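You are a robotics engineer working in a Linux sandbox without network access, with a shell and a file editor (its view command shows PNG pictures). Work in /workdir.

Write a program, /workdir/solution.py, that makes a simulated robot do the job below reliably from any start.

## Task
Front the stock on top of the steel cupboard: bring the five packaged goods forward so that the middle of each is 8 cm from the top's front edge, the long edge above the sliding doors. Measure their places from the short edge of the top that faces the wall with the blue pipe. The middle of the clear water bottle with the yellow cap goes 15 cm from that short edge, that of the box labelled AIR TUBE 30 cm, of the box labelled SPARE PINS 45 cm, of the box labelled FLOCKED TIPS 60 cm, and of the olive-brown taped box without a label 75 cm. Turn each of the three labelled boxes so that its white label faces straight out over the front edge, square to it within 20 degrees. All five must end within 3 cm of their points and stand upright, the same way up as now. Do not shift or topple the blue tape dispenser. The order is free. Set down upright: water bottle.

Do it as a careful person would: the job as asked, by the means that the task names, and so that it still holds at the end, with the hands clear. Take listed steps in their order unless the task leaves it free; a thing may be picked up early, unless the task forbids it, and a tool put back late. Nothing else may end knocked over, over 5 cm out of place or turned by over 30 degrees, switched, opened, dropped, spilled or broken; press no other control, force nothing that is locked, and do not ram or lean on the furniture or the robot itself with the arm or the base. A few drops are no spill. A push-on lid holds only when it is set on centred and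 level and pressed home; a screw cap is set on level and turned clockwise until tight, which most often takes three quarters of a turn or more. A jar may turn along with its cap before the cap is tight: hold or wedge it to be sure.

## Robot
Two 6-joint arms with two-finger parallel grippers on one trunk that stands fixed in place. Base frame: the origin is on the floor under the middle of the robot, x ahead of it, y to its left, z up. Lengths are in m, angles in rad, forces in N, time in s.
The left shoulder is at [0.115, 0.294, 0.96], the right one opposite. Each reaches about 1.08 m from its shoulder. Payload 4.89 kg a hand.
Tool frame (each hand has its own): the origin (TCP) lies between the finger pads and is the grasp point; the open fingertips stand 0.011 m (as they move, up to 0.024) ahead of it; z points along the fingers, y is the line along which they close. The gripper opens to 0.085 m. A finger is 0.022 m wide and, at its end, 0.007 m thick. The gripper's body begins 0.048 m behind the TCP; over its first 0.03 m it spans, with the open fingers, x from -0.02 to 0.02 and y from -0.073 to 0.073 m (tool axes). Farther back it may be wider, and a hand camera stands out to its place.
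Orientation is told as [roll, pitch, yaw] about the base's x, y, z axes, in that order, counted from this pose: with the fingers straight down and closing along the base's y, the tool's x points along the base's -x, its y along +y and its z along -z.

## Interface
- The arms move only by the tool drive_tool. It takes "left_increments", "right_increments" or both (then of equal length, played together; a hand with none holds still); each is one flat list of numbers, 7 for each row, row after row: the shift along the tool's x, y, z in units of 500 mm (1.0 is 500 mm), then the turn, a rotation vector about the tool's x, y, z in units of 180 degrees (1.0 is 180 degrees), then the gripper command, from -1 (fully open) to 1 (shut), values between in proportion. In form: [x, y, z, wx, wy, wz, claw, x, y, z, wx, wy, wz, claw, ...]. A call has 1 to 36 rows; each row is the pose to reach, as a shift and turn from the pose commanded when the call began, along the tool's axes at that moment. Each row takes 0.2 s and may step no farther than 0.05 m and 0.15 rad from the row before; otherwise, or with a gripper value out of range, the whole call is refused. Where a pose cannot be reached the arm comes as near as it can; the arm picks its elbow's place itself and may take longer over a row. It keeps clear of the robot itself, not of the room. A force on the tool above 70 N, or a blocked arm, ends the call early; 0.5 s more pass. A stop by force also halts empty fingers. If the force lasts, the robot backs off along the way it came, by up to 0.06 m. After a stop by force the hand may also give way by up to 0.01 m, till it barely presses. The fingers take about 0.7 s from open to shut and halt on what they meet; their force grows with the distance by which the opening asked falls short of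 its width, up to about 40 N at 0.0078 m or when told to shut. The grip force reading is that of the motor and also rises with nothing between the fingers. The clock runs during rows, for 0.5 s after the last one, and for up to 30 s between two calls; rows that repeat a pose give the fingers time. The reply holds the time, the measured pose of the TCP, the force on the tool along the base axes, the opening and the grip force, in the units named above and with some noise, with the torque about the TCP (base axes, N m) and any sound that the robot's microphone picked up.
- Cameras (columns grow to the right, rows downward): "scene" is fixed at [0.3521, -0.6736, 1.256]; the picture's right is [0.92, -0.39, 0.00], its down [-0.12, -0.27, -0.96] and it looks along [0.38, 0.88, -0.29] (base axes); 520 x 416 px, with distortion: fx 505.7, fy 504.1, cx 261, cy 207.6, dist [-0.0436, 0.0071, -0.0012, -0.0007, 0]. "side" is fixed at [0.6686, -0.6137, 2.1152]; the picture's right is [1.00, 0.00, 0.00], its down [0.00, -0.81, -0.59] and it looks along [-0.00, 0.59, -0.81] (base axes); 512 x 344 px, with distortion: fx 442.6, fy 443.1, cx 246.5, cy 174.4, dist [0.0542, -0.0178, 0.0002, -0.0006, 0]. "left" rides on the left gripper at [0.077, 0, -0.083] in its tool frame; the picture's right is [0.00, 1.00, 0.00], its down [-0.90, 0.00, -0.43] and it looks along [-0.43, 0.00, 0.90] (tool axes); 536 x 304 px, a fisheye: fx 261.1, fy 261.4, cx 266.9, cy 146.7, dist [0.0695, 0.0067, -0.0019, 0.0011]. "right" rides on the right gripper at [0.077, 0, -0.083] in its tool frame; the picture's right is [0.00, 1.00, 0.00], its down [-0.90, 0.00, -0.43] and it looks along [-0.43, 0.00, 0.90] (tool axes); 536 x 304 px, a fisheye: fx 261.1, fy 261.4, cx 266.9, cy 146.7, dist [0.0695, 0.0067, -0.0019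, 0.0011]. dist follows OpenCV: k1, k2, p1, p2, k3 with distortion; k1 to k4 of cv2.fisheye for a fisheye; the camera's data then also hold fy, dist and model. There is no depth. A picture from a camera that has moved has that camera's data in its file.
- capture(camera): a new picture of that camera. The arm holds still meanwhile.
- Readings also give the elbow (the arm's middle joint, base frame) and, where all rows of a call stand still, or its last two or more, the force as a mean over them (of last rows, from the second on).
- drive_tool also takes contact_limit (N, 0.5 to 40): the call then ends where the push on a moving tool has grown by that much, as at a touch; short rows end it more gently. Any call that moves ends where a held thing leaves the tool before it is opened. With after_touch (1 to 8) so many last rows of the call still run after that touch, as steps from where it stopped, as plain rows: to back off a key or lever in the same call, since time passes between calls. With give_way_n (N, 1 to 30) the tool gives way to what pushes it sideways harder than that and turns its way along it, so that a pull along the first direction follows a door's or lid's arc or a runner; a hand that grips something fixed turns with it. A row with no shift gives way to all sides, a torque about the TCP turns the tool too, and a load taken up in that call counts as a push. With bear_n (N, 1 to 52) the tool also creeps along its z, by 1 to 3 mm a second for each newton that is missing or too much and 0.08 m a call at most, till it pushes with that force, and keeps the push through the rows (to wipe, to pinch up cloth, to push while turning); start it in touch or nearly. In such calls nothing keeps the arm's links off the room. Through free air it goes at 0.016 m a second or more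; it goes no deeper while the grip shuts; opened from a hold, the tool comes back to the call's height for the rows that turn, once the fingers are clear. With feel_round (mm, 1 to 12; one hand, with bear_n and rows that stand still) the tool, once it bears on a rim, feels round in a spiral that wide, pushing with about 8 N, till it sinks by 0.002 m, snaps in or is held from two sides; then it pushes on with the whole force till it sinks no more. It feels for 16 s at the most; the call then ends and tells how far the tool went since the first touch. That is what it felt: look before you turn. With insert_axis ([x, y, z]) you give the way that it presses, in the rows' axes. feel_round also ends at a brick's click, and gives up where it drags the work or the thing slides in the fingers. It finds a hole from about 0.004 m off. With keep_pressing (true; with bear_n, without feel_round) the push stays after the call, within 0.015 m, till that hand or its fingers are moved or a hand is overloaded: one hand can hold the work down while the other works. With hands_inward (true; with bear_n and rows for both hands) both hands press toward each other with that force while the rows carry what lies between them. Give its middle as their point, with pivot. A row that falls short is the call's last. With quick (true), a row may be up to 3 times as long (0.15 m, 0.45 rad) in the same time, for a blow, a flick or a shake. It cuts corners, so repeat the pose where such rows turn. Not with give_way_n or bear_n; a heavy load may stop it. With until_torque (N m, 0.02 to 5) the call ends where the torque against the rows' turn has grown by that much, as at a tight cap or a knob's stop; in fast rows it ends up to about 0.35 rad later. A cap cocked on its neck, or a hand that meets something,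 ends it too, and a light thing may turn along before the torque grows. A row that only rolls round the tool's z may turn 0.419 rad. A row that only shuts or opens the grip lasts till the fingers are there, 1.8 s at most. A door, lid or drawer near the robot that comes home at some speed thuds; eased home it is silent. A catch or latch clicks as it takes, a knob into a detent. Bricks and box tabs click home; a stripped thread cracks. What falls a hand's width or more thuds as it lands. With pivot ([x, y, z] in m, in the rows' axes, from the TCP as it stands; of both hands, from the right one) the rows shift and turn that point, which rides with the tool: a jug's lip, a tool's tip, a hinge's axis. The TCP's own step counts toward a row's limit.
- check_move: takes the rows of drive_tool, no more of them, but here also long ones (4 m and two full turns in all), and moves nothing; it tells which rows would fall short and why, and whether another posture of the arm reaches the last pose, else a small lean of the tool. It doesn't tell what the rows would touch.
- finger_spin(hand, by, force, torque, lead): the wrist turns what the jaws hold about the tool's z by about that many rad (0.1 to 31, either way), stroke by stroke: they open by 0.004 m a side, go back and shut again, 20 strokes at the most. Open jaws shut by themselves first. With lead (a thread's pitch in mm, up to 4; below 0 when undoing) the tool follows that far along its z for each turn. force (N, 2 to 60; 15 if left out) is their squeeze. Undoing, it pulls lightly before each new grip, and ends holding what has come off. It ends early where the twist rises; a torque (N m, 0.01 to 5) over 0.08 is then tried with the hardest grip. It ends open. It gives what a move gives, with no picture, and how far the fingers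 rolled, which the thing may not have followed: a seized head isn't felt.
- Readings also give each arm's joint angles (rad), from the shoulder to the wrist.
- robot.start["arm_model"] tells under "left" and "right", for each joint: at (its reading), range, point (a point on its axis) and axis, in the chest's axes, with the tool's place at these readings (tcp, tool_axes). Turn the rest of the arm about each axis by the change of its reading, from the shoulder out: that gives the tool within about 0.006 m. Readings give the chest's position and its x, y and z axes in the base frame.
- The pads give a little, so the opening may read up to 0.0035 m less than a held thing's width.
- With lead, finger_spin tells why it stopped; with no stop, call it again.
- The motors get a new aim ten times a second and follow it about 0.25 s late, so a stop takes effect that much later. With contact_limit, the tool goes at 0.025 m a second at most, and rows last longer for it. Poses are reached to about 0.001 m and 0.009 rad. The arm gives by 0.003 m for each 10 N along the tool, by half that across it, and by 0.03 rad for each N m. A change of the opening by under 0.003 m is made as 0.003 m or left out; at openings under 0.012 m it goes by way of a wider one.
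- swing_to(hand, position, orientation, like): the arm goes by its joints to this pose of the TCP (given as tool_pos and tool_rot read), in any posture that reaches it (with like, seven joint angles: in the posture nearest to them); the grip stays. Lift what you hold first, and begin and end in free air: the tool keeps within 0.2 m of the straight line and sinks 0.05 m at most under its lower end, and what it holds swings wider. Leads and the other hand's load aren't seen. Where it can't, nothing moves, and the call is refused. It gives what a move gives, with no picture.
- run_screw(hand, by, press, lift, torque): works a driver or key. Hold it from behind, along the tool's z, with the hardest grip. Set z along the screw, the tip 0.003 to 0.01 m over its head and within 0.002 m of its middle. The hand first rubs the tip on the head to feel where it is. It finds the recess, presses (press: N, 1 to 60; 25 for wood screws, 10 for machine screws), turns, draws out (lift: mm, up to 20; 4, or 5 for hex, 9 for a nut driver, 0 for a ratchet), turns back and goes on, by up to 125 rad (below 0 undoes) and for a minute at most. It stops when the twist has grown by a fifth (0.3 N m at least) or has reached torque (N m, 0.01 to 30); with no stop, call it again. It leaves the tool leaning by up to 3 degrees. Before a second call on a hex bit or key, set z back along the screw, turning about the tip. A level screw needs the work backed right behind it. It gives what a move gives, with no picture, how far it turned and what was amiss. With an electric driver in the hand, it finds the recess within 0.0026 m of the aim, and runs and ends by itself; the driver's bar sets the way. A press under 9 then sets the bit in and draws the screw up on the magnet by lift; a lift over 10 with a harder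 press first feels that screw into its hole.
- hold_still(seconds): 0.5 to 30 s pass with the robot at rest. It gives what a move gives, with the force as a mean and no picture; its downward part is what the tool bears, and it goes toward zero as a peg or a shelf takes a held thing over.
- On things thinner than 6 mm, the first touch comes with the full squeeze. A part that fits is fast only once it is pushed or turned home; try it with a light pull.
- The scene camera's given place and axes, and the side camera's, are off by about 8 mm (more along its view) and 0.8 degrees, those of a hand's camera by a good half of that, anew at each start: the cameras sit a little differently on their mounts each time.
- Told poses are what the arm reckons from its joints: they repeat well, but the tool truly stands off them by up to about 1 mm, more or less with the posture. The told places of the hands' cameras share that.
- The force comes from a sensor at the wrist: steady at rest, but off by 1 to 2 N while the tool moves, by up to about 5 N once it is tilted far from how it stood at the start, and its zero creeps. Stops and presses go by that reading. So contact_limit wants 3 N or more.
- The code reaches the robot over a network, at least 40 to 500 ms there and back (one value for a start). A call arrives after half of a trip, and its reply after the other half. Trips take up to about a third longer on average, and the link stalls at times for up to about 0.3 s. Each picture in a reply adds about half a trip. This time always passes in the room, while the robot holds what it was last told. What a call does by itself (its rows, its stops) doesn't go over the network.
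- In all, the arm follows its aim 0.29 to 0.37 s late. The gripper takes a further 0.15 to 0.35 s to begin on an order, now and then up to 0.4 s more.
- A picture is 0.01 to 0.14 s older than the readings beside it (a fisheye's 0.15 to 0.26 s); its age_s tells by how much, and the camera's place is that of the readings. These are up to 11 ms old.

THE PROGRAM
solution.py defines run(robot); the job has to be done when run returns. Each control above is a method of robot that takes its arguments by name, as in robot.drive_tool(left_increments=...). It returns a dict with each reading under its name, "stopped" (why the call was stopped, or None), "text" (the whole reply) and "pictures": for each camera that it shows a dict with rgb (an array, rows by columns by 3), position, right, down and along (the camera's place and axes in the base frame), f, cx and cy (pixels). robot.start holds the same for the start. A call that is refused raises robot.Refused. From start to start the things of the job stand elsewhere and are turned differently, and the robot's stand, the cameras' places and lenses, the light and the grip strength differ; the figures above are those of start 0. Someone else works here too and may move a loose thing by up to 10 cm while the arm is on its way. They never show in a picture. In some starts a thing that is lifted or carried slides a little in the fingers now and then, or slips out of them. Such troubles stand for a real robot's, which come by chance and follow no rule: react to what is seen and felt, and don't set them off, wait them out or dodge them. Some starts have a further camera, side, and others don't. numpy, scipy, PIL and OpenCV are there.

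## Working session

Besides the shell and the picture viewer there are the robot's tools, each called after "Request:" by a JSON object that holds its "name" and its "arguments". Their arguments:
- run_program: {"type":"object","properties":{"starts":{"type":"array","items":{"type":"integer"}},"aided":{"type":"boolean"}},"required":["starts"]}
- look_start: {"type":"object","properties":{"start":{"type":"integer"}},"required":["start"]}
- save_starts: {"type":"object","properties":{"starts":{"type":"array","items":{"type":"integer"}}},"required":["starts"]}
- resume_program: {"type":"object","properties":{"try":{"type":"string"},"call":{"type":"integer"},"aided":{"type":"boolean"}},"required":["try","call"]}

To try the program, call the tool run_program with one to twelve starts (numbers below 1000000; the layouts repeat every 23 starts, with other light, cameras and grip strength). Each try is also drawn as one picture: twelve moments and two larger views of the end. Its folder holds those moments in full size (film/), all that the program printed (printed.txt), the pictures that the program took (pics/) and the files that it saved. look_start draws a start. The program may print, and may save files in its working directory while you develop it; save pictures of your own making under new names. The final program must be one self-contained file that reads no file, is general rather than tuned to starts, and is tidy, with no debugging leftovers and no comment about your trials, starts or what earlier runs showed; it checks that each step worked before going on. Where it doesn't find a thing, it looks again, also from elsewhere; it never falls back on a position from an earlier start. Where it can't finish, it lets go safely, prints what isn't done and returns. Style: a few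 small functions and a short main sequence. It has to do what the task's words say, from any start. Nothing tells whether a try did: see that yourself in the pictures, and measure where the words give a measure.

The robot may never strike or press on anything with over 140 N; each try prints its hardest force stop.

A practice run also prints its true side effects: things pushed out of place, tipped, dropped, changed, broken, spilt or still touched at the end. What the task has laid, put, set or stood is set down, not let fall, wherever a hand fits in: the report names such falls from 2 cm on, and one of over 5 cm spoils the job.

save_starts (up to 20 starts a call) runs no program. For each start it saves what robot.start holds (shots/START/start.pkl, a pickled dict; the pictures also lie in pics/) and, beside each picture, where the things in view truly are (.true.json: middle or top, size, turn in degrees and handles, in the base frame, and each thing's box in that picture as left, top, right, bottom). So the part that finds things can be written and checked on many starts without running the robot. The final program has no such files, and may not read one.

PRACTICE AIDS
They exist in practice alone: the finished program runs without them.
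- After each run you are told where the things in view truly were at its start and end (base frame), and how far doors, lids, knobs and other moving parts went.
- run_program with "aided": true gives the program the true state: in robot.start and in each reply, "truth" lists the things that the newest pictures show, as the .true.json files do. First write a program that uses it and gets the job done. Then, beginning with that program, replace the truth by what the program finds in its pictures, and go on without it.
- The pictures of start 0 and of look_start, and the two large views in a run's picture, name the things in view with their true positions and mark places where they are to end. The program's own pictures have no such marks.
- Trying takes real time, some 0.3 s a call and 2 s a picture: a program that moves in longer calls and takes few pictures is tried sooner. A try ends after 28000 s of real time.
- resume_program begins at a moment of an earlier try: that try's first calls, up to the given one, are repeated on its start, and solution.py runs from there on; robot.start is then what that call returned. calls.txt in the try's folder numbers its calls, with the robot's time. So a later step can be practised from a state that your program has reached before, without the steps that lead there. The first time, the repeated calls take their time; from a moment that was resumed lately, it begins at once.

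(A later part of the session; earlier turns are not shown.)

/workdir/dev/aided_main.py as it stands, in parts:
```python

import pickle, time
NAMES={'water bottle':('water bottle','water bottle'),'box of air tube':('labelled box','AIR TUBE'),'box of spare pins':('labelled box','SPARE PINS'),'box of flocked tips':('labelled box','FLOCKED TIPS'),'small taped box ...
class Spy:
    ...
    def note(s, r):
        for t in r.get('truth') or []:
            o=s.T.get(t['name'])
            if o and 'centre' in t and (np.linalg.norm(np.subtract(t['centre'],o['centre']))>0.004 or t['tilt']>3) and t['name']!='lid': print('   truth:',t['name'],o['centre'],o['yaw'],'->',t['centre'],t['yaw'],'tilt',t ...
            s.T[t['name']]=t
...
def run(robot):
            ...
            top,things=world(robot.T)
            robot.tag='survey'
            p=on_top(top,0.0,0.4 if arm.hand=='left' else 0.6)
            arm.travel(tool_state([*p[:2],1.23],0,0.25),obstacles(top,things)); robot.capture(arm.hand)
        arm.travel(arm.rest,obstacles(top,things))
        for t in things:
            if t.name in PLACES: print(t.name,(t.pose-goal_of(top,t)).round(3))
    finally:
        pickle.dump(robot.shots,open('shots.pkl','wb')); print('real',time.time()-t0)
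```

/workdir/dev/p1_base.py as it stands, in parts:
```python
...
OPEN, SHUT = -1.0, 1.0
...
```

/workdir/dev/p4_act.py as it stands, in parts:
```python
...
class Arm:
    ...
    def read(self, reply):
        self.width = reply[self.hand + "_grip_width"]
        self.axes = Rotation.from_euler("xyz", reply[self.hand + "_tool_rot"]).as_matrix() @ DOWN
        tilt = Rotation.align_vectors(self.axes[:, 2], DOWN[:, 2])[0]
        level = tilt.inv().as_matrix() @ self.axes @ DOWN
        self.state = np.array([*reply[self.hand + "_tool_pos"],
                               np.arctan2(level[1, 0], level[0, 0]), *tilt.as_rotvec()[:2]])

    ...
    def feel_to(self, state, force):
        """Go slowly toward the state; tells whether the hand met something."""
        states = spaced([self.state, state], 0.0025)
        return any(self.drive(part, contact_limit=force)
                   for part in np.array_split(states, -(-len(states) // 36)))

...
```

Request:
{"name": "run_program", "arguments": {"starts": [0,1], "aided": true}}

```text
start 0: the program ran to its end; ended at 223 s after 98 calls; force stops 0; side effects: hose box is still touched; picture: runs/006_start0/film.png
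truly, at the start (base frame, m): water bottle middle [0.885, 0.555, 1.006], turned -63.0 degrees; stock cupboard top top [0.766, 0.25, 0.9], turned -90.0 degrees; box of air tube middle [0.868, 0.324, 0.93], turned -125.0 degrees; box of spare pins middle [0.71, 0.251, 0.93], turned -55.0 degrees; box of flocked tips middle [0.943, -0.018, 0.93], turned -119.0 degrees; small taped box middle [0.884, 0.19, 0.925], turned 0.0 degrees; tape dispenser middle [0.773, 0.037, 0.936], turned -142.0 degrees
truly, at the end (base frame, m): water bottle middle [0.621, 0.552, 1.006], turned -64.0 degrees; stock cupboard top top [0.766, 0.25, 0.9], turned -90.0 degrees; box of air tube middle [0.299, 0.48, 1.252], turned 180.0 degrees; box of spare pins middle [0.622, 0.25, 0.93], turned -90.0 degrees; box of flocked tips middle [0.943, -0.018, 0.93], turned -119.0 degrees; small taped box middle [0.884, 0.19, 0.925], turned 0.0 degrees; tape dispenser middle [0.773, 0.037, 0.936], turned -142.0 degrees; lid middle [0.621, 0.552, 1.11], turned -64.0 degrees
truly, parts that move: left stock cupboard sliding door slides from 0 (shut) to 290 (open) mm: 0 at the start, 0 to 0 on the way, 0 at the end
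4] -180.0 -> [0.299, 0.482, 1.03] 180.0 tilt 0
MOVED
10 left AIR TUBE -1.0 [ 0.299  0.482  0.936  0.    -0.     0.   ] [[0.299, 0.482, 0.92, 3.142], [0.621, 0.4, 0.92, 4.712]] real 386
   193.1 l 3 [0.2994, 0.4824, 0.9854] w 0.0636 39.1 F [-0.8, 0.2, -0.5]  []
   truth: box of air tube [0.299, 0.482, 1.029] 180.0 -> [0.299, 0.482, 0.979] -180.0 tilt 1
   198.0 l 21 [0.2991, 0.4818, 0.9363] w 0.0636 38.6 F [-0.7, 0.2, -0.4]  []
   truth: box of air tube [0.299, 0.482, 0.979] -180.0 -> [0.299, 0.482, 0.929] 180.0 tilt 0
   199.6 l 4 [0.2987, 0.4819, 0.956] w 0.0636 38.5 F [-0.7, 0.2, -0.7]  []
   truth: box of air tube [0.299, 0.482, 0.929] 180.0 -> [0.298, 0.482, 0.949] 180.0 tilt 0
   204.1 l 19 [0.621, 0.4014, 0.9548] w 0.0636 39.2 F [-0.8, 0.5, -0.3]  []
   truth: box of air tube [0.298, 0.482, 0.949] 180.0 -> [0.621, 0.4, 0.948] -90.0 tilt 1
   206.8 l 13 [0.6214, 0.4013, 0.9371] w 0.0636 38.5 F [-1.1, 0.3, 2.0] stopped in row 10 (left hand): the force on the tool changed by as much as was asked; the commanded pose now lies on the row's line, as far along as t []
   truth: box of air tube [0.621, 0.4, 0.948] -90.0 -> [0.622, 0.4, 0.93] -90.0 tilt 0
   208.6 l 5 [0.6215, 0.4005, 1.037] w 0.0636 39.0 F [-0.9, 0.5, -1.0]  []
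   truth: box of air tube [0.622, 0.4, 0.93] -90.0 -> [0.622, 0.4, 1.03] -90.0 tilt 1
TROUBLE the left hand did not get there: it fell short
   212.4 l 15 [0.5407, 0.2989, 1.2295] w 0.0636 39.3 F [-0.8, 0.1, -0.6]  []
   truth: box of air tube [0.622, 0.4, 1.03] -90.0 -> [0.541, 0.299, 1.223] -180.0 tilt 15
   truth: box of air tube [0.541, 0.299, 1.223] -180.0 -> [0.541, 0.299, 1.223] -180.0 tilt 14
11 left taped box -1.0 [ 0.884  0.19   0.929  1.571 -0.25   0.   ] [[0.884, 0.19, 0.92, -1.571], [0.846, 0.255, 0.92, -1.571], [0.601, 0.045, 0.92, -1.571], [0.621, -0.05, 0.92, -1.571]] real 435
   218.0 l 15 [0.8841, 0.2146, 1.0247] w 0.0636 38.7 F [-0.5, 0.6, -0.1]  []
   truth: box of air tube [0.541, 0.299, 1.223] -180.0 -> [0.884, 0.212, 1.019] -90.0 tilt 14
   truth: box of air tube [0.884, 0.212, 1.019] -90.0 -> [0.884, 0.212, 1.019] -90.0 tilt 14
MOVED
   222.7 l 19 [0.2997, 0.4805, 1.2596] w 0.0636 38.9 F [-0.5, 0.4, -0.5]  []
   truth: box of air tube [0.884, 0.212, 1.019] -90.0 -> [0.299, 0.48, 1.253] 180.0 tilt 0
water bottle [0.    0.002 0.    0.   ]
AIR TUBE [-0.08  -0.101  0.    -1.571]
SPARE PINS [0.001 0.    0.    0.   ]
FLOCKED TIPS [ 0.322 -0.118  0.    -0.506]
taped box [0.263 0.24  0.    0.   ]
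real 455.3632221221924

start 1: the program ran to its end; ended at 208 s after 87 calls; force stops 0; side effects: hose box is still touched; picture: runs/006_start1/film.png
truly, at the start (base frame, m): water bottle middle [0.628, 0.364, 1.006], turned -70.0 degrees; stock cupboard top top [0.816, 0.15, 0.9], turned -90.0 degrees; box of air tube middle [0.828, 0.403, 0.93], turned -125.0 degrees; box of spare pins middle [0.806, 0.157, 0.93], turned -55.0 degrees; box of flocked tips middle [0.994, -0.073, 0.93], turned -120.0 degrees; small taped box middle [0.998, 0.118, 0.925], turned 0.0 degrees; tape dispenser middle [0.887, -0.105, 0.936], turned -92.0 degrees; lid middle [0.628, 0.364, 1.11], turned -70.0 degrees
truly, at the end (base frame, m): water bottle middle [0.671, 0.448, 1.006], turned -69.0 degrees; stock cupboard top top [0.816, 0.15, 0.9], turned -90.0 degrees; box of air tube middle [0.301, 0.48, 1.25], turned 180.0 degrees; box of spare pins middle [0.67, 0.15, 0.93], turned -90.0 degrees; box of flocked tips middle [0.994, -0.073, 0.93], turned -120.0 degrees; small taped box middle [0.998, 0.118, 0.925], turned 0.0 degrees; tape dispenser middle [0.887, -0.105, 0.936], turned -92.0 degrees; lid middle [0.671, 0.448, 1.11], turned -69.0 degrees
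truly, parts that move: left stock cupboard sliding door slides from 0 (shut) to 290 (open) mm: 0 at the start, 0 to 0 on the way, 0 at the end
0.0896, 0.9366] w 0.0641 19.5 F [0.5, -0.9, 1.1]  []
   truth: box of air tube [0.84, 0.089, 0.98] -142.0 -> [0.84, 0.089, 0.93] -142.0 tilt 0
   171.5 l 4 [0.8392, 0.0888, 0.9553] w 0.0641 19.2 F [0.1, -0.6, -1.1]  []
   truth: box of air tube [0.84, 0.089, 0.93] -142.0 -> [0.839, 0.088, 0.949] -142.0 tilt 0
   175.8 l 17 [0.6714, 0.2996, 0.957] w 0.0641 19.2 F [0.4, -0.7, -1.3]  []
   truth: box of air tube [0.839, 0.088, 0.949] -142.0 -> [0.671, 0.299, 0.951] -90.0 tilt 0
   178.7 l 12 [0.6715, 0.2997, 0.9365] w 0.0641 19.8 F [-0.2, -0.5, 0.6] stopped in row 11 (left hand): the force on the tool changed by as much as was asked; the commanded pose now lies on the row's line, as far along as t []
   truth: box of air tube [0.671, 0.299, 0.951] -90.0 -> [0.671, 0.3, 0.93] -90.0 tilt 0
   180.5 l 5 [0.6715, 0.2996, 1.0368] w 0.0641 19.3 F [0.7, -0.8, -1.0]  []
   truth: box of air tube [0.671, 0.3, 0.93] -90.0 -> [0.671, 0.3, 1.03] -90.0 tilt 0
TROUBLE the left hand did not get there: it fell short
   184.8 l 15 [0.591, 0.2006, 1.2297] w 0.0641 19.7 F [1.0, -1.0, -1.1]  []
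   truth: box of air tube [0.671, 0.3, 1.03] -90.0 -> [0.593, 0.199, 1.224] -180.0 tilt 14
   truth: box of air tube [0.593, 0.199, 1.224] -180.0 -> [0.593, 0.199, 1.224] -180.0 tilt 14
10 left taped box 1.0 [ 1.005  0.119  0.976 -0.311 -0.169 -0.524] [[0.998, 0.118, 0.9, -1.571], [0.831, 0.12, 0.9, -1.571]] real 380
   195.4 l 12 [0.9555, 0.1341, 1.063] w 0.0641 19.1 F [1.4, -1.7, -0.7]  []
   truth: box of air tube [0.593, 0.199, 1.224] -180.0 -> [0.958, 0.131, 1.058] 162.0 tilt 32
   truth: box of air tube [0.958, 0.131, 1.058] 162.0 -> [0.958, 0.131, 1.058] 162.0 tilt 32
MOVED
11 left AIR TUBE 1.0 [ 0.966  0.134  0.987  0.989  0.103 -0.54 ] [[0.958, 0.131, 0.9, 2.827], [0.861, 0.12, 0.9, 2.827], [0.831, 0.12, 0.9, 2.827]] real 403
   202.9 l 13 [0.9146, 0.1237, 1.0724] w 0.0641 19.6 F [1.6, -1.6, -0.1]  []
   truth: box of air tube [0.958, 0.131, 1.058] 162.0 -> [0.917, 0.124, 1.067] -119.0 tilt 31
   truth: box of air tube [0.917, 0.124, 1.067] -119.0 -> [0.917, 0.124, 1.067] -119.0 tilt 31
MOVED
   208.2 l 20 [0.2997, 0.4811, 1.2561] w 0.0641 19.2 F [0.3, -1.2, -0.8]  []
   truth: box of air tube [0.917, 0.124, 1.067] -119.0 -> [0.301, 0.48, 1.25] 180.0 tilt 0
water bottle [ 0.    -0.002  0.     0.   ]
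AIR TUBE [ 0.287 -0.169  0.    -1.885]
SPARE PINS [-0.001  0.     0.     0.   ]
FLOCKED TIPS [ 0.323 -0.073  0.    -0.524]
taped box [0.327 0.268 0.    0.   ]
real 427.41417598724365
```

```bash
cd /workdir; for R in $(ls -d runs/* | tail -2 | head -1); do echo $R; cut -c1-170 $R/printed.txt | head -70; done
```

```text
runs/006_start0
0 left SPARE PINS -1.0 [ 0.71   0.251  0.936 -0.96  -0.     0.   ] [[0.71, 0.251, 0.92, -0.96], [0.621, 0.25, 0.92, -1.571]] real 65
   53.2 l 1 [0.7098, 0.2511, 0.9365] w 0.0624 34.6 F [-0.7, -0.5, 3.2]  []
   54.7 l 4 [0.71, 0.2509, 0.9552] w 0.0624 35.0 F [-0.4, -0.3, -1.2]  []
   truth: box of spare pins [0.71, 0.251, 0.93] -55.0 -> [0.71, 0.251, 0.949] -55.0 tilt 1
   57.1 l 8 [0.6216, 0.2504, 0.9552] w 0.0624 35.0 F [-0.2, -0.1, -0.7]  []
   truth: box of spare pins [0.71, 0.251, 0.949] -55.0 -> [0.622, 0.25, 0.949] -90.0 tilt 0
   59.7 l 12 [0.6216, 0.2502, 0.9364] w 0.0624 34.7 F [-0.4, -0.1, 0.8] stopped in row 10 (left hand): the force on the tool changed by as much as was asked; the commande
   truth: box of spare pins [0.622, 0.25, 0.949] -90.0 -> [0.622, 0.25, 0.93] -90.0 tilt 0
1 left water bottle -1.0 [ 0.885  0.555  1.104  0.162  0.048 -0.296] [[0.885, 0.555, 0.92, -1.1], [0.621, 0.55, 0.92, -1.1]] real 113
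   79.4 l 1 [0.8844, 0.555, 1.1038] w 0.0308 40.4 F [-0.4, -0.5, 0.2]  []
   80.9 l 4 [0.8852, 0.555, 1.124] w 0.0308 40.0 F [-0.9, -0.5, -4.1]  []
   truth: water bottle [0.885, 0.555, 1.007] -63.0 -> [0.886, 0.555, 1.027] -63.0 tilt 0
   84.5 l 14 [0.6208, 0.55, 1.1244] w 0.0308 39.8 F [-0.4, -0.4, -4.0]  []
   truth: water bottle [0.886, 0.555, 1.027] -63.0 -> [0.621, 0.551, 1.027] -64.0 tilt 1
   87.3 l 13 [0.6209, 0.5499, 1.1042] w 0.0308 40.0 F [-0.5, -0.1, -2.3] stopped in row 11 (left hand): the force on the tool changed by as much as was asked; the command
   truth: water bottle [0.621, 0.551, 1.027] -64.0 -> [0.621, 0.551, 1.007] -64.0 tilt 0
2 left AIR TUBE -1.0 [0.868 0.324 0.936 0.96  0.    0.   ] [[0.868, 0.324, 0.92, -2.182], [0.811, 0.36, 0.92, -2.182], [0.621, 0.4, 0.92, -1.571]] real 167
   106.2 l 1 [0.8687, 0.3248, 0.9366] w 0.0636 38.6 F [-0.2, -0.3, 3.0]  []
   107.7 l 4 [0.8681, 0.3236, 0.9556] w 0.0636 38.7 F [-0.7, -0.1, -1.1]  []
   truth: box of air tube [0.869, 0.324, 0.93] -125.0 -> [0.868, 0.323, 0.949] -125.0 tilt 1
   111.5 l 15 [0.621, 0.3993, 0.9555] w 0.0636 38.9 F [-0.5, -0.3, -0.9]  []
   truth: box of air tube [0.868, 0.323, 0.949] -125.0 -> [0.621, 0.398, 0.949] -90.0 tilt 1
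   114.0 l 12 [0.6216, 0.3992, 0.9372] w 0.0636 39.2 F [-1.1, 0.4, 0.8] stopped in row 9 (left hand): the force on the tool changed by as much as was asked; the commanded
   truth: box of air tube [0.621, 0.398, 0.949] -90.0 -> [0.622, 0.398, 0.93] -90.0 tilt 1
   115.7 l 5 [0.6212, 0.399, 1.0373] w 0.0636 38.3 F [-0.7, -0.3, -1.7]  []
   truth: box of air tube [0.622, 0.398, 0.93] -90.0 -> [0.622, 0.398, 1.03] -90.0 tilt 1
TROUBLE the left hand did not get there: it fell short
   119.5 l 15 [0.5404, 0.3007, 1.2302] w 0.0636 38.9 F [-0.7, 0.0, -1.3]  []
   truth: box of air tube [0.622, 0.398, 1.03] -90.0 -> [0.541, 0.3, 1.223] -180.0 tilt 14
   truth: box of air tube [0.541, 0.3, 1.223] -180.0 -> [0.541, 0.3, 1.223] -180.0 tilt 14
3 left taped box -1.0 [ 0.884  0.19   0.929  1.571 -0.25   0.   ] [[0.884, 0.19, 0.92, -1.571], [0.846, 0.255, 0.92, -1.571], [0.601, 0.045, 0.92, -1.571], [0.621, -0.05,
   125.0 l 15 [0.8844, 0.2142, 1.0259] w 0.0636 38.2 F [-0.6, 0.0, -0.2]  []
   truth: box of air tube [0.541, 0.3, 1.223] -180.0 -> [0.885, 0.211, 1.02] -90.0 tilt 14
   truth: box of air tube [0.885, 0.211, 1.02] -90.0 -> [0.885, 0.211, 1.02] -90.0 tilt 14
MOVED
4 right FLOCKED TIPS -1.0 [ 0.934 -0.034  0.944  1.065  0.656 -0.364] [[0.943, -0.018, 0.92, -2.077], [0.846, -0.095, 0.92, -2.077], [0.601, -0.13, 0.92, -2.077], [0.621,
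   130.9 l 19 [0.3002, 0.4796, 1.2608] w 0.0636 39.2 F [-0.3, -0.2, -1.0]  []
   truth: box of air tube [0.885, 0.211, 1.02] -90.0 -> [0.299, 0.479, 1.254] -180.0 tilt 1
MOVED
5 left AIR TUBE -1.0 [0.299 0.48  0.936 0.    0.    0.   ] [[0.299, 0.48, 0.92, -3.142], [0.621, 0.4, 0.92, -1.571]] real 258
   143.7 l 7 [0.2995, 0.4798, 1.0364] w 0.0636 38.8 F [-0.5, 0.2, -0.4]  []
   truth: box of air tube [0.3, 0.48, 1.254] -180.0 -> [0.298, 0.48, 1.029] 180.0 tilt 1
MOVED
6 left AIR TUBE -1.0 [ 0.298  0.48   0.936  0.    -0.     0.   ] [[0.298, 0.48, 0.92, 3.142], [0.621, 0.4, 0.92, 4.712]] real 278
   146.4 l 3 [0.2977, 0.4805, 0.9858] w 0.0636 38.9 F [-0.7, -0.2, -0.7]  []
   truth: box of air tube [0.298, 0.48, 1.029] 180.0 -> [0.297, 0.481, 0.979] -180.0 tilt 0
   151.4 l 21 [0.2972, 0.4795, 0.9358] w 0.0636 38.3 F [-0.8, 0.2, -0.7]  []
   truth: box of air tube [0.297, 0.481, 0.979] -180.0 -> [0.296, 0.48, 0.929] -180.0 tilt 0
   152.9 l 4 [0.2986, 0.4797, 0.9559] w 0.0636 39.3 F [-0.5, 0.2, -1.2]  []
   truth: box of air tube [0.296, 0.48, 0.929] -180.0 -> [0.298, 0.48, 0.949] 180.0 tilt 1
   157.5 l 19 [0.621, 0.4008, 0.9567] w 0.0636 38.7 F [-0.9, 0.2, -1.1]  []
   truth: box of air tube [0.298, 0.48, 0.949] 180.0 -> [0.621, 0.4, 0.95] -90.0 tilt 0
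   160.2 l 13 [0.6219, 0.4007, 0.9367] w 0.0636 39.2 F [-0.9, 0.2, 1.2] stopped in row 11 (left hand): the force on the tool changed by as much as was asked; the commande
   truth: box of air tube [0.621, 0.4, 0.95] -90.0 -> [0.622, 0.4, 0.93] -90.0 tilt 0
   162.2 l 6 [0.6212, 0.4009, 1.0373] w 0.0636 38.7 F [-0.4, 0.0, -1.0]  []
   truth: box of air tube [0.622, 0.4, 0.93] -90.0 -> [0.621, 0.4, 1.03] -90.0 tilt 0
TROUBLE the left hand did not get there: it fell short
   166.0 l 15 [0.5404, 0.2992, 1.2293] w 0.0636 39.0 F [-0.6, -0.4, -1.4]  []
   truth: box of air tube [0.621, 0.4, 1.03] -90.0 -> [0.541, 0.299, 1.223] -180.0 tilt 14
   truth: box of air tube [0.541, 0.299, 1.223] -180.0 -> [0.541, 0.299, 1.222] -180.0 tilt 14
7 left taped box -1.0 [ 0.884  0.19   0.929  1.571 -0.25   0.   ] [[0.884, 0.19, 0.92, -1.571], [0.846, 0.255, 0.92, -1.571], [0.601, 0.045, 0.92, -1.571], [0.621, -0.05,
   171.6 l 15 [0.8835, 0.2139, 1.0258] w 0.0636 38.5 F [-0.7, 0.1, -1.0]  []
   truth: box of air tube [0.541, 0.299, 1.222] -180.0 -> [0.884, 0.211, 1.02] -90.0 tilt 14
   truth: box of air tube [0.884, 0.211, 1.02] -90.0 -> [0.884, 0.211, 1.02] -90.0 tilt 14
MOVED
8 right FLOCKED TIPS -1.0 [ 0.934 -0.034  0.944  1.065  0.656 -0.364] [[0.943, -0.018, 0.92, -2.077], [0.846, -0.095, 0.92, -2.077], [0.601, -0.13, 0.92, -2.077], [0.621,
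   177.5 l 19 [0.3011, 0.4803, 1.2612] w 0.0636 38.9 F [-0.7, 0.3, -0.9]  []
   truth: box of air tube [0.884, 0.211, 1.02] -90.0 -> [0.3, 0.48, 1.254] -180.0 tilt 0
MOVED
9 left AIR TUBE -1.0 [0.3   0.481 0.936 0.    0.    0.   ] [[0.3, 0.481, 0.92, -3.142], [0.621, 0.4, 0.92, -1.571]] real 368
```

```bash
cd /workdir; ls runs; R=runs/006_start0; awk '$2>104 && $2<121' $R/calls.txt | cut -c1-200; grep -n -B1 -A3 "^   114.0" $R/printed.txt | cut -c1-330; diff solution.py $R/solution.py && echo same; sed -n '/^def grip_and_carry/,/^def draw_along/p;/def feel_to/,/^def grip_and/p' solution.py | head -45
```

```text
003_start0
004_start22
005_start0
005_start1
006_start0
006_start1
52 106.2 s drive_tool
53 107.7 s drive_tool
54 111.5 s drive_tool
55 114.0 s drive_tool
56 115.7 s drive_tool
57 115.8 s capture
58 119.5 s drive_tool
59 119.6 s capture
22-   truth: box of air tube [0.868, 0.323, 0.949] -125.0 -> [0.621, 0.398, 0.949] -90.0 tilt 1
23:   114.0 l 12 [0.6216, 0.3992, 0.9372] w 0.0636 39.2 F [-1.1, 0.4, 0.8] stopped in row 9 (left hand): the force on the tool changed by as much as was asked; the commanded pose now lies on the row's line, as far along as th []
24-   truth: box of air tube [0.621, 0.398, 0.949] -90.0 -> [0.622, 0.398, 0.93] -90.0 tilt 1
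25-   115.7 l 5 [0.6212, 0.399, 1.0373] w 0.0636 38.3 F [-0.7, -0.3, -1.7]  []
26-   truth: box of air tube [0.622, 0.398, 0.93] -90.0 -> [0.622, 0.398, 1.03] -90.0 tilt 1
same
    def feel_to(self, state, force):
        """Go slowly toward the state; tells whether the hand met something."""
        states = spaced([self.state, state], 0.0025)
        return any(self.drive(part, contact_limit=force)
                   for part in np.array_split(states, -(-len(states) // 36)))

    def set_claw(self, claw):
        if claw != self.claw:
            self.claw = claw
            self.drive(self.state[None])


def grip_and_carry(arm, move):
def grip_and_carry(arm, move):
    """Grip the thing, carry it along its way and set it down, there or wherever the carry ends."""
    thing = move.thing
    width = CAP_WIDTH if thing.kind == "water bottle" else thing.size[1]
    arm.follow(spaced([arm.state, backed(move.hold, 0.05)], 0.03))
    if arm.feel_to(move.hold, 6):
        raise Trouble("the fingers met something on their way to the " + thing.name)
    try:
        arm.set_claw(SHUT)
        for way, step in (([thing.pose, move.way[0]], 0.01), (move.way, 0.022)):
            if abs(arm.width - width) > 0.007:
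                raise Trouble("the %s is not in the grip" % thing.name)
            arm.follow(carried(move.hold, thing, spaced(way, step)))
    finally:
        if arm.width > width / 2:
            arm.feel_to(np.r_[arm.state[:2], move.hold[2] - 0.008, arm.state[3:]], 4)
        arm.set_claw(OPEN)


def draw_along(arm, move):
```

```bash
cd /workdir; R=runs/006_start1; grep -v truth $R/printed.txt | cut -c1-150 | head -24
```

```text
0 left water bottle -1.0 [ 0.628  0.364  1.104 -0.098 -0.     0.   ] [[0.628, 0.364, 0.92, -1.222], [0.671, 0.45, 0.92, -1.222]] real 70
   56.8 l 1 [0.6279, 0.3641, 1.1038] w 0.0311 19.8 F [0.1, 0.4, 0.5]  []
   58.4 l 4 [0.6279, 0.3641, 1.1239] w 0.0311 19.7 F [0.0, -0.6, -4.5]  []
   60.6 l 6 [0.671, 0.4499, 1.1237] w 0.0311 19.4 F [0.2, -0.8, -4.6]  []
   63.5 l 13 [0.6711, 0.4497, 1.1037] w 0.0311 19.9 F [-0.1, -0.6, -1.8] stopped in row 11 (left hand): the force on the tool changed by as much as wa
1 left SPARE PINS -1.0 [ 0.806  0.157  0.936 -0.96  -0.     0.   ] [[0.806, 0.157, 0.92, -0.96], [0.671, 0.15, 0.92, -1.571]] real 121
   83.0 l 1 [0.8056, 0.1568, 0.9367] w 0.0641 19.8 F [0.3, -0.9, 2.9]  []
   84.7 l 4 [0.8065, 0.1572, 0.9555] w 0.0641 19.6 F [0.4, -0.2, -1.7]  []
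   87.1 l 8 [0.6712, 0.1501, 0.9563] w 0.0641 19.3 F [0.5, -0.4, -1.4]  []
   89.9 l 13 [0.6713, 0.1506, 0.9372] w 0.0641 19.5 F [0.1, -0.3, -0.6] stopped in row 10 (left hand): the force on the tool changed by as much as was
2 left AIR TUBE -1.0 [0.828 0.403 0.936 0.96  0.    0.   ] [[0.828, 0.403, 0.92, -2.182], [0.671, 0.3, 0.92, -1.571]] real 169
   112.2 l 1 [0.8276, 0.4036, 0.9366] w 0.0641 19.9 F [-0.3, -0.3, 0.3]  []
   113.9 l 4 [0.8286, 0.4029, 0.9554] w 0.0641 19.5 F [0.4, -0.6, -1.8]  []
   116.8 l 10 [0.6707, 0.2996, 0.9557] w 0.0641 19.4 F [0.6, -0.5, -1.2]  []
   119.7 l 13 [0.6704, 0.3, 0.9363] w 0.0641 19.9 F [0.2, -0.9, -0.2] stopped in row 11 (left hand): the force on the tool changed by as much as was a
   121.8 l 6 [0.6702, 0.3001, 1.0364] w 0.0641 19.5 F [0.2, -0.5, -1.7]  []
TROUBLE the left hand did not get there: it fell short
   126.1 l 15 [0.5927, 0.1996, 1.2299] w 0.0641 19.4 F [0.6, -1.1, -1.6]  []
3 left taped box 1.0 [ 1.005  0.119  0.976 -0.311 -0.169 -0.524] [[0.998, 0.118, 0.9, -1.571], [0.831, 0.12, 0.9, -1.571]] real 231
   136.2 l 12 [0.9544, 0.1348, 1.0609] w 0.0641 19.6 F [1.2, -1.3, -1.0]  []
MOVED
4 left AIR TUBE 1.0 [ 0.966  0.135  0.987  0.99   0.104 -0.54 ] [[0.958, 0.132, 0.9, 2.827], [0.861, 0.12, 0.9, 2.827], [0.831, 0.12, 0.9, 2.827]] rea
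   143.7 l 13 [0.9148, 0.1248, 1.073] w 0.0641 19.4 F [2.1, -1.1, -0.5]  []
MOVED
```

```bash
cd /workdir; cat dev/p1_base.py dev/p2_plan.py dev/p4_act.py dev/aided_main.py > solution.py; cat >> solution.py <<'E'
def run(robot):
    import traceback
    raw=robot; robot=Spy(robot); arm=Arm(robot,'left'); arm.claw=SHUT
    print([ (t['name'],list(t)) for t in raw.start.get('truth',[])])
    try: arm.feel_to(np.r_[arm.state[:2],0.928,arm.state[3:]],4); print('no exception')
    except Exception: print(traceback.format_exc()[-500:])
E
```

```text
(no output)
```

Request:
{"name": "resume_program", "arguments": {"try": "006_start0", "call": 54, "aided": true}}

```text
start 0: the program ran to its end; ended at 114 s after 1 calls; force stops 0; side effects: hose box is still touched; picture: runs/007_start0/film.png
truly, at the start (base frame, m): water bottle middle [0.885, 0.555, 1.006], turned -63.0 degrees; stock cupboard top top [0.766, 0.25, 0.9], turned -90.0 degrees; box of air tube middle [0.868, 0.324, 0.93], turned -125.0 degrees; box of spare pins middle [0.71, 0.251, 0.93], turned -55.0 degrees; box of flocked tips middle [0.943, -0.018, 0.93], turned -119.0 degrees; small taped box middle [0.884, 0.19, 0.925], turned 0.0 degrees; tape dispenser middle [0.773, 0.037, 0.936], turned -142.0 degrees
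truly, at the end (base frame, m): water bottle middle [0.621, 0.552, 1.006], turned -64.0 degrees; stock cupboard top top [0.766, 0.25, 0.9], turned -90.0 degrees; box of air tube middle [0.622, 0.398, 0.93], turned -90.0 degrees; box of spare pins middle [0.622, 0.25, 0.93], turned -90.0 degrees; box of flocked tips middle [0.943, -0.018, 0.93], turned -119.0 degrees; small taped box middle [0.884, 0.19, 0.925], turned 0.0 degrees; tape dispenser middle [0.773, 0.037, 0.936], turned -142.0 degrees; lid middle [0.621, 0.552, 1.11], turned -64.0 degrees; left stock cupboard sliding door middle [0.591, 0.441, 0.528], slid to 0.0 (shut 0.0, open 0.29)
truly, parts that move: left stock cupboard sliding door slides from 0 (shut) to 290 (open) mm: 0 at the start, 0 to 0 on the way, 0 at the end
[('water bottle', ['name', 'centre', 'size', 'yaw', 'tilt', 'foot_top_z']), ('stock cupboard top', ['name', 'top', 'size', 'yaw']), ('box of air tube', ['name', 'centre', 'size', 'yaw', 'tilt', 'foot_top_z']), ('box of spare pins', ['name', 'centre', 'size', 'yaw', 'tilt', 'foot_top_z']), ('box of flocked tips', ['name', 'centre', 'size', 'yaw', 'tilt', 'foot_top_z']), ('small taped box', ['name', 'centre', 'size', 'yaw', 'tilt', 'foot_top_z']), ('tape dispenser', ['name', 'centre', 'size', 'yaw', 'tilt', 'foot_top_z']), ('lid', ['name', 'centre', 'size', 'yaw', 'tilt', 'foot_top_z']), ('left stock cupboard sliding door', ['name', 'centre', 'handles', 'moves', 'axis', 'now', 'shut_open'])]
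   114.0 l 12 [0.6215, 0.3995, 0.9371] w 0.0636 38.7 F [-1.1, 0.4, 0.8] stopped in row 9 (left hand): the force on the tool changed by as much as was asked; the commanded pose now lies on the row's line, as far along as th []
   truth: box of air tube [0.621, 0.398, 0.949] -90.0 -> [0.622, 0.398, 0.93] -90.0 tilt 1
ws.ravel().tolist()}, **options)
  File "solution.py", line 517, in drive_tool
    s.note(r); return r
    ~~~~~~^^^
  File "solution.py", line 511, in note
    if o and 'centre' in t and (np.linalg.norm(np.subtract(t['centre'],o['centre']))>0.004 or t['tilt']>3) and t['name']!='lid': print('   truth:',t['name'],o['centre'],o['yaw'],'->',t['centre'],t['yaw'],'tilt',t['tilt'])
                                                                                              ~^^^^^^^^
KeyError: 'tilt'
```

```bash
cd /workdir; python3 - <<'E'
s=open('dev/aided_main.py').read()
s=s.replace("            o=s.T.get(t['name'])\n","            if t['name'] not in NAMES and 'top' not in t and t['name']!='lid': continue\n            o=s.T.get(t['name'])\n")
s=s.replace("print('real',time.time()-t0)","print('.'*1500,'\\nreal',time.time()-t0)")
open('dev/aided_main.py','w').write(s)
E
sed -i "s/print('.'\*1500,'\\\\nreal'/print('real'/" dev/aided_main.py
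# keep the tool's reply short: the details go to a log file
python3 - <<'E'
s=open('/workdir/dev/aided_main.py').read()
s=s.replace("import pickle, time\n","import pickle, time, builtins\nLOG=open('log.txt','w')\ndef print(*a): builtins.print(*a,file=LOG,flush=True)\n")
open('/workdir/dev/aided_main.py','w').write(s)
E
cat dev/p1_base.py dev/p2_plan.py dev/p4_act.py dev/aided_main.py > solution.py; tail -3 solution.py
```

```text
            if t.name in PLACES: print(t.name,(t.pose-goal_of(top,t)).round(3))
    finally:
        pickle.dump(robot.shots,open('shots.pkl','wb')); print('real',time.time()-t0)
```

Request:
{"name": "run_program", "arguments": {"starts": [0,1,4,7,21,22], "aided": true}}

```text
start 0: the program ran to its end; ended at 234 s after 110 calls; force stops 0; side effects: none; picture: runs/008_start0/film.png
truly, at the start (base frame, m): water bottle middle [0.885, 0.555, 1.006], turned -63.0 degrees; stock cupboard top top [0.766, 0.25, 0.9], turned -90.0 degrees; box of air tube middle [0.868, 0.324, 0.93], turned -125.0 degrees; box of spare pins middle [0.71, 0.251, 0.93], turned -55.0 degrees; box of flocked tips middle [0.943, -0.018, 0.93], turned -119.0 degrees; small taped box middle [0.884, 0.19, 0.925], turned 0.0 degrees; tape dispenser middle [0.773, 0.037, 0.936], turned -142.0 degrees
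truly, at the end (base frame, m): water bottle middle [0.62, 0.551, 1.006], turned -65.0 degrees; stock cupboard top top [0.766, 0.25, 0.9], turned -90.0 degrees; box of air tube middle [0.621, 0.399, 0.93], turned -90.0 degrees; box of spare pins middle [0.621, 0.25, 0.93], turned -90.0 degrees; box of flocked tips middle [0.621, 0.101, 0.93], turned -90.0 degrees; small taped box middle [0.622, -0.051, 0.925], turned 0.0 degrees; tape dispenser middle [0.773, 0.037, 0.936], turned -142.0 degrees; lid middle [0.62, 0.551, 1.11], turned -65.0 degrees
truly, parts that move: left stock cupboard sliding door slides from 0 (shut) to 290 (open) mm: 0 at the start, 0 to 0 on the way, 0 at the end; right stock cupboard sliding door slides from 0 (shut) to 290 (open) mm: 0 at the start, 0 to 0 on the way, 0 at the end

start 1: the program ran to its end; ended at 260 s after 113 calls; force stops 0; side effects: none; picture: runs/008_start1/film.png
truly, at the start (base frame, m): water bottle middle [0.628, 0.364, 1.006], turned -70.0 degrees; stock cupboard top top [0.816, 0.15, 0.9], turned -90.0 degrees; box of air tube middle [0.828, 0.403, 0.93], turned -125.0 degrees; box of spare pins middle [0.806, 0.157, 0.93], turned -55.0 degrees; box of flocked tips middle [0.994, -0.073, 0.93], turned -120.0 degrees; small taped box middle [0.998, 0.118, 0.925], turned 0.0 degrees; tape dispenser middle [0.887, -0.105, 0.936], turned -92.0 degrees; lid middle [0.628, 0.364, 1.11], turned -70.0 degrees
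truly, at the end (base frame, m): water bottle middle [0.67, 0.45, 1.006], turned -69.0 degrees; stock cupboard top top [0.816, 0.15, 0.9], turned -90.0 degrees; box of air tube middle [0.671, 0.299, 0.93], turned -90.0 degrees; box of spare pins middle [0.67, 0.149, 0.93], turned -90.0 degrees; box of flocked tips middle [0.67, 0.0, 0.93], turned -90.0 degrees; small taped box middle [0.671, -0.149, 0.925], turned 0.0 degrees; tape dispenser middle [0.887, -0.105, 0.936], turned -92.0 degrees; lid middle [0.67, 0.45, 1.11], turned -69.0 degrees
truly, parts that move: left stock cupboard sliding door slides from 0 (shut) to 290 (open) mm: 0 at the start, 0 to 0 on the way, 0 at the end; right stock cupboard sliding door slides from 0 (shut) to 290 (open) mm: 0 at the start, 0 to 0 on the way, 0 at the end

start 4: the program ran to its end; ended at 223 s after 108 calls; force stops 0; side effects: none; picture: runs/008_start4/film.png
truly, at the start (base frame, m): water bottle middle [0.968, 0.521, 1.006], turned 180.0 degrees; stock cupboard top top [0.816, 0.15, 0.9], turned -90.0 degrees; box of air tube middle [0.972, 0.365, 0.93], turned -125.0 degrees; box of spare pins middle [0.703, 0.07, 0.93], turned -55.0 degrees; box of flocked tips middle [0.846, 0.043, 0.93], turned -120.0 degrees; small taped box middle [0.82, 0.2, 0.925], turned 0.0 degrees; tape dispenser middle [0.89, -0.202, 0.936], turned 32.0 degrees; lid middle [0.968, 0.521, 1.11], turned 180.0 degrees
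truly, at the end (base frame, m): water bottle middle [0.672, 0.449, 1.006], turned 180.0 degrees; stock cupboard top top [0.816, 0.15, 0.9], turned -90.0 degrees; box of air tube middle [0.672, 0.299, 0.93], turned -90.0 degrees; box of spare pins middle [0.671, 0.15, 0.93], turned -90.0 degrees; box of flocked tips middle [0.672, 0.0, 0.93], turned -90.0 degrees; small taped box middle [0.671, -0.149, 0.925], turned 0.0 degrees; tape dispenser middle [0.89, -0.202, 0.936], turned 32.0 degrees; lid middle [0.672, 0.449, 1.11], turned 180.0 degrees
truly, parts that move: right stock cupboard sliding door slides from 0 (shut) to 290 (open) mm: 0 at the start, 0 to 0 on the way, 0 at the end; left stock cupboard sliding door slides from 0 (shut) to 290 (open) mm: 0 at the start, 0 to 0 on the way, 0 at the end

start 7: the program ran to its end; ended at 204 s after 100 calls; force stops 0; side effects: none; picture: runs/008_start7/film.png
truly, at the start (base frame, m): water bottle middle [0.71, 0.644, 1.006], turned -55.0 degrees; stock cupboard top top [0.816, 0.25, 0.9], turned -90.0 degrees; box of air tube middle [0.887, 0.476, 0.93], turned -125.0 degrees; box of spare pins middle [0.827, 0.318, 0.93], turned -55.0 degrees; box of flocked tips middle [0.649, 0.016, 0.93], turned -120.0 degrees; small taped box middle [1.007, 0.176, 0.925], turned 0.0 degrees; tape dispenser middle [0.86, 0.046, 0.936], turned -41.0 degrees; lid middle [0.71, 0.644, 1.11], turned -55.0 degrees
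truly, at the end (base frame, m): water bottle middle [0.669, 0.552, 1.006], turned -55.0 degrees; stock cupboard top top [0.816, 0.25, 0.9], turned -90.0 degrees; box of air tube middle [0.671, 0.4, 0.93], turned -90.0 degrees; box of spare pins middle [0.672, 0.25, 0.93], turned -90.0 degrees; box of flocked tips middle [0.672, 0.099, 0.93], turned -90.0 degrees; small taped box middle [0.672, -0.052, 0.925], turned 1.0 degrees; tape dispenser middle [0.86, 0.046, 0.936], turned -41.0 degrees; lid middle [0.669, 0.552, 1.11], turned -55.0 degrees
truly, parts that move: right stock cupboard sliding door slides from 0 (shut) to 290 (open) mm: 0 at the start, 0 to 0 on the way, 0 at the end

start 21: the program ran to its end; ended at 261 s after 109 calls; force stops 0; side effects: hose box broken; picture: runs/008_start21/film.png
truly, at the start (base frame, m): water bottle middle [0.699, 0.395, 1.006], turned 43.0 degrees; box of air tube middle [0.833, 0.41, 0.93], turned -125.0 degrees; box of spare pins middle [0.991, 0.373, 0.93], turned -55.0 degrees; box of flocked tips middle [0.735, -0.081, 0.93], turned -120.0 degrees; small taped box middle [0.793, 0.204, 0.925], turned 0.0 degrees; tape dispenser middle [0.959, -0.187, 0.936], turned -133.0 degrees; lid middle [0.699, 0.395, 1.11], turned 43.0 degrees
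truly, at the end (base frame, m): water bottle middle [0.669, 0.501, 1.006], turned 43.0 degrees; stock cupboard top top [0.816, 0.2, 0.9], turned -90.0 degrees; box of air tube middle [0.671, 0.35, 0.93], turned -90.0 degrees; box of spare pins middle [0.671, 0.201, 0.93], turned -90.0 degrees; box of flocked tips middle [0.672, 0.049, 0.93], turned -90.0 degrees; small taped box middle [0.67, -0.102, 0.925], turned 0.0 degrees; tape dispenser middle [0.959, -0.187, 0.936], turned -133.0 degrees; lid middle [0.669, 0.501, 1.11], turned 43.0 degrees
truly, parts that move: right stock cupboard sliding door slides from 0 (shut) to 290 (open) mm: 0 at the start, 0 to 0 on the way, 0 at the end; left stock cupboard sliding door slides from 0 (shut) to 290 (open) mm: 0 at the start, 0 to 0 on the way, 0 at the end

start 22: the program ran to its end; ended at 201 s after 99 calls; force stops 0; side effects: none; picture: runs/008_start22/film.png
truly, at the start (base frame, m): water bottle middle [0.715, 0.435, 1.006], turned 20.0 degrees; stock cupboard top top [0.766, 0.25, 0.9], turned -90.0 degrees; box of air tube middle [0.935, 0.584, 0.93], turned -125.0 degrees; box of spare pins middle [0.728, 0.247, 0.93], turned -55.0 degrees; box of flocked tips middle [0.704, 0.083, 0.93], turned -120.0 degrees; small taped box middle [0.962, 0.076, 0.925], turned 0.0 degrees; tape dispenser middle [0.946, -0.087, 0.936], turned -75.0 degrees; lid middle [0.715, 0.435, 1.11], turned 20.0 degrees
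truly, at the end (base frame, m): water bottle middle [0.622, 0.551, 1.006], turned 20.0 degrees; stock cupboard top top [0.766, 0.25, 0.9], turned -90.0 degrees; box of air tube middle [0.622, 0.4, 0.93], turned -90.0 degrees; box of spare pins middle [0.621, 0.251, 0.93], turned -90.0 degrees; box of flocked tips middle [0.621, 0.099, 0.93], turned -90.0 degrees; small taped box middle [0.621, -0.049, 0.925], turned 0.0 degrees; tape dispenser middle [0.946, -0.087, 0.936], turned -75.0 degrees; lid middle [0.622, 0.551, 1.11], turned 20.0 degrees
truly, parts that move: right stock cupboard sliding door slides from 0 (shut) to 290 (open) mm: 0 at the start, 0 to 0 on the way, 0 at the end; left stock cupboard sliding door slides from 0 (shut) to 290 (open) mm: 0 at the start, 0 to 0 on the way, 0 at the end
```

```bash
cd /workdir; for R in $(ls -d runs/* | tail -6); do echo $R; grep -E "^[0-9]|TROUBLE|MOVED|real|leaves|left the" $R/log.txt | cut -c1-60,200-230 | grep -E "TROUBLE|MOVED|^real|^[0-9]" | cut -c1-100 | awk '{printf "%s %s %s %s| ", $1,$2,$3,$4} END {print ""}'; done
```

```text
runs/008_start0
0 left SPARE PINS| 1 left water bottle| 2 left AIR TUBE| 3 left taped box| 4 right FLOCKED TIPS| 5 right FLOCKED TIPS| TROUBLE the fingers met| 6 right FLOCKED TIPS| real 360.5152385234833  | 
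runs/008_start1
0 left water bottle| 1 left SPARE PINS| 2 left AIR TUBE| 3 left taped box| 4 left taped box| 5 right FLOCKED TIPS| 6 left FLOCKED TIPS| real 388.93558287620544  | 
runs/008_start21
0 left water bottle| 1 right FLOCKED TIPS| 2 left AIR TUBE| 3 left taped box| 4 left SPARE PINS| 5 left SPARE PINS| TROUBLE the fingers met| 6 left SPARE PINS| real 390.9930064678192  | 
runs/008_start22
0 left FLOCKED TIPS| 1 left water bottle| 2 left SPARE PINS| 3 left AIR TUBE| 4 left taped box| 5 left taped box| real 304.4440371990204  | 
runs/008_start4
0 left SPARE PINS| TROUBLE the fingers met| 1 left SPARE PINS| 2 right FLOCKED TIPS| 3 left water bottle| 4 left taped box| 5 left AIR TUBE| 6 left AIR TUBE| real 370.74755907058716  | 
runs/008_start7
0 left water bottle| 1 left FLOCKED TIPS| 2 left SPARE PINS| 3 left AIR TUBE| 4 left taped box| 5 left taped box| real 328.05155324935913  | 
```

```bash
cd /workdir; for s in 0 21 4; do echo == $s; grep -B4 -A1 TROUBLE runs/008_start$s/log.txt | cut -c1-190; done; echo; grep -A9 "^2 left AIR" runs/008_start21/log.txt | cut -c1-200; for s in 0 1 4 7 21 22; do echo $s $(grep -E "^ +[0-9.]+ [lr] 1 " runs/008_start$s/log.txt | awk '{print $2,$8,$9}' | tr '\n' ';'); done; grep -h -o "\['.*\]$" runs/008*/log.txt | sort | uniq -c
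```

```text
== 0
   175.7 r 5 [0.7964, -0.1365, 1.0663] w 0.0 30.0 F [-0.2, -0.3, -0.6]  []
5 right FLOCKED TIPS -1.0 [ 0.843 -0.136  0.936  1.047  0.     0.   ] [[0.843, -0.136, 0.92, -2.094], [0.843, -0.136, 0.995, -2.094], [0.621, 0.1, 0.995, -1.571], [0.621, 0.1, 0.92, -1.571]]
   truth: box of flocked tips [0.843, -0.136, 0.93] -120.0 -> [0.924, -0.136, 0.93] -119.0 tilt 0
   189.1 r 22 [0.8429, -0.1361, 0.9705] w 0.0852 0.5 F [0.0, 0.8, 1.4] stopped in row 10 (right hand): the force on the tool changed by as much as was asked; the commanded pose now lies on t
TROUBLE the fingers met something on their way to the FLOCKED TIPS
6 right FLOCKED TIPS -1.0 [ 0.915 -0.152  0.939  1.065  0.219 -0.121] [[0.924, -0.136, 0.92, -2.077], [0.924, -0.136, 0.995, -2.077], [0.621, 0.1, 0.995, -1.571], [0.621, 0.1, 0.92, -1.571]]
== 21
   203.7 l 6 [0.8746, 0.2908, 1.0774] w 0.0 24.5 F [0.6, -0.2, 1.0]  []
5 left SPARE PINS -1.0 [ 0.896  0.294  0.936 -0.977 -0.     0.   ] [[0.896, 0.294, 0.92, -0.977], [0.671, 0.2, 0.92, -1.571]] real 307
   truth: box of spare pins [0.896, 0.294, 0.93] -56.0 -> [0.842, 0.329, 0.93] -56.0 tilt 0
   218.6 l 22 [0.8963, 0.2944, 0.9701] w 0.0851 0.8 F [0.2, 0.8, 1.7] stopped in row 10 (left hand): the force on the tool changed by as much as was asked; the commanded pose now lies on the
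TROUBLE the fingers met something on their way to the SPARE PINS
6 left SPARE PINS -1.0 [ 0.842  0.329  0.936 -0.977 -0.     0.   ] [[0.842, 0.329, 0.92, -0.977], [0.756, 0.205, 0.92, -1.571], [0.671, 0.2, 0.92, -1.571]] real 332
== 4
0 left SPARE PINS -1.0 [ 0.703  0.07   0.936 -0.96  -0.     0.   ] [[0.703, 0.07, 0.92, -0.96], [0.671, 0.15, 0.92, -1.571]] real 68
   truth: box of spare pins [0.703, 0.07, 0.93] -55.0 -> [0.692, -0.01, 0.93] -53.0 tilt 0
   47.8 l 22 [0.7028, 0.0691, 0.9705] w 0.085 0.5 F [-0.2, 0.3, 2.2] stopped in row 10 (left hand): the force on the tool changed by as much as was asked; the commanded pose now lies on the 
   truth: box of spare pins [0.692, -0.01, 0.93] -53.0 -> [0.692, -0.017, 0.93] -53.0 tilt 0
TROUBLE the fingers met something on their way to the SPARE PINS
1 left SPARE PINS -1.0 [ 0.692 -0.017  0.936 -0.925 -0.     0.   ] [[0.692, -0.017, 0.92, -0.925], [0.671, 0.15, 0.92, -1.571]] real 88

2 left AIR TUBE -1.0 [0.833 0.41  0.936 0.96  0.    0.   ] [[0.833, 0.41, 0.92, -2.182], [0.671, 0.35, 0.92, -1.571]] real 157
   133.2 l 1 [0.8331, 0.4099, 0.9364] w 0.0592 39.9 F [0.3, -0.4, -0.1]  ['heard: crack']
   135.0 l 4 [0.8334, 0.4097, 0.955] w 0.0592 41.2 F [0.0, -0.1, -1.7]  []
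   truth: box of air tube [0.833, 0.41, 0.93] -125.0 -> [0.833, 0.41, 0.949] -125.0 tilt 0
   137.8 l 9 [0.6705, 0.3501, 0.9569] w 0.0592 39.7 F [0.3, -0.8, -1.3]  []
   truth: box of air tube [0.833, 0.41, 0.949] -125.0 -> [0.67, 0.35, 0.95] -90.0 tilt 1
   140.8 l 13 [0.6711, 0.3499, 0.9372] w 0.0592 40.0 F [0.0, -0.2, 1.1] stopped in row 10 (left hand): the force on the tool changed by as much as was asked; the commanded pose now lies on the row's l
   truth: box of air tube [0.67, 0.35, 0.95] -90.0 -> [0.671, 0.35, 0.931] -90.0 tilt 1
3 left taped box -1.0 [0.793 0.204 0.926 1.571 0.    0.   ] [[0.793, 0.204, 0.92, -1.571], [0.826, 0.065, 0.92, -1.571], [0.756, -0.11, 0.92, -1.571], [0.671, -0.1, 0.92, -1.571]] real 211
   164.1 l 1 [0.7928, 0.2044, 0.9275] w 0.0694 39.3 F [0.1, -0.7, 3.9]  []
0 l 0.0624 35.1;l 0.0308 39.3;l 0.0636 39.1;l 0.0716 33.8;r 0.0 29.9;r 0.0636 38.6;
1 l 0.0311 20.0;l 0.0641 19.7;l 0.0641 19.8;l 0.0 16.1;l 0.0736 20.1;r 0.0 16.6;l 0.0641 19.4;
4 l 0.0636 28.6;r 0.0636 28.0;l 0.0308 29.1;l 0.0733 28.5;l 0.0 21.6;l 0.0636 28.4;
7 l 0.0307 37.0;l 0.0637 36.0;l 0.0637 36.0;l 0.0637 36.3;l 0.0 28.8;l 0.0716 34.2;
21 l 0.0307 43.4;r 0.0611 40.6;l 0.0592 39.9;l 0.0694 39.3;l 0.0 23.9;l 0.0634 42.5;
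22 l 0.0637 23.1;l 0.0308 24.0;l 0.064 23.2;l 0.0637 23.3;l 0.0 18.9;l 0.0737 23.6;
      1 ['heard: crack']
```

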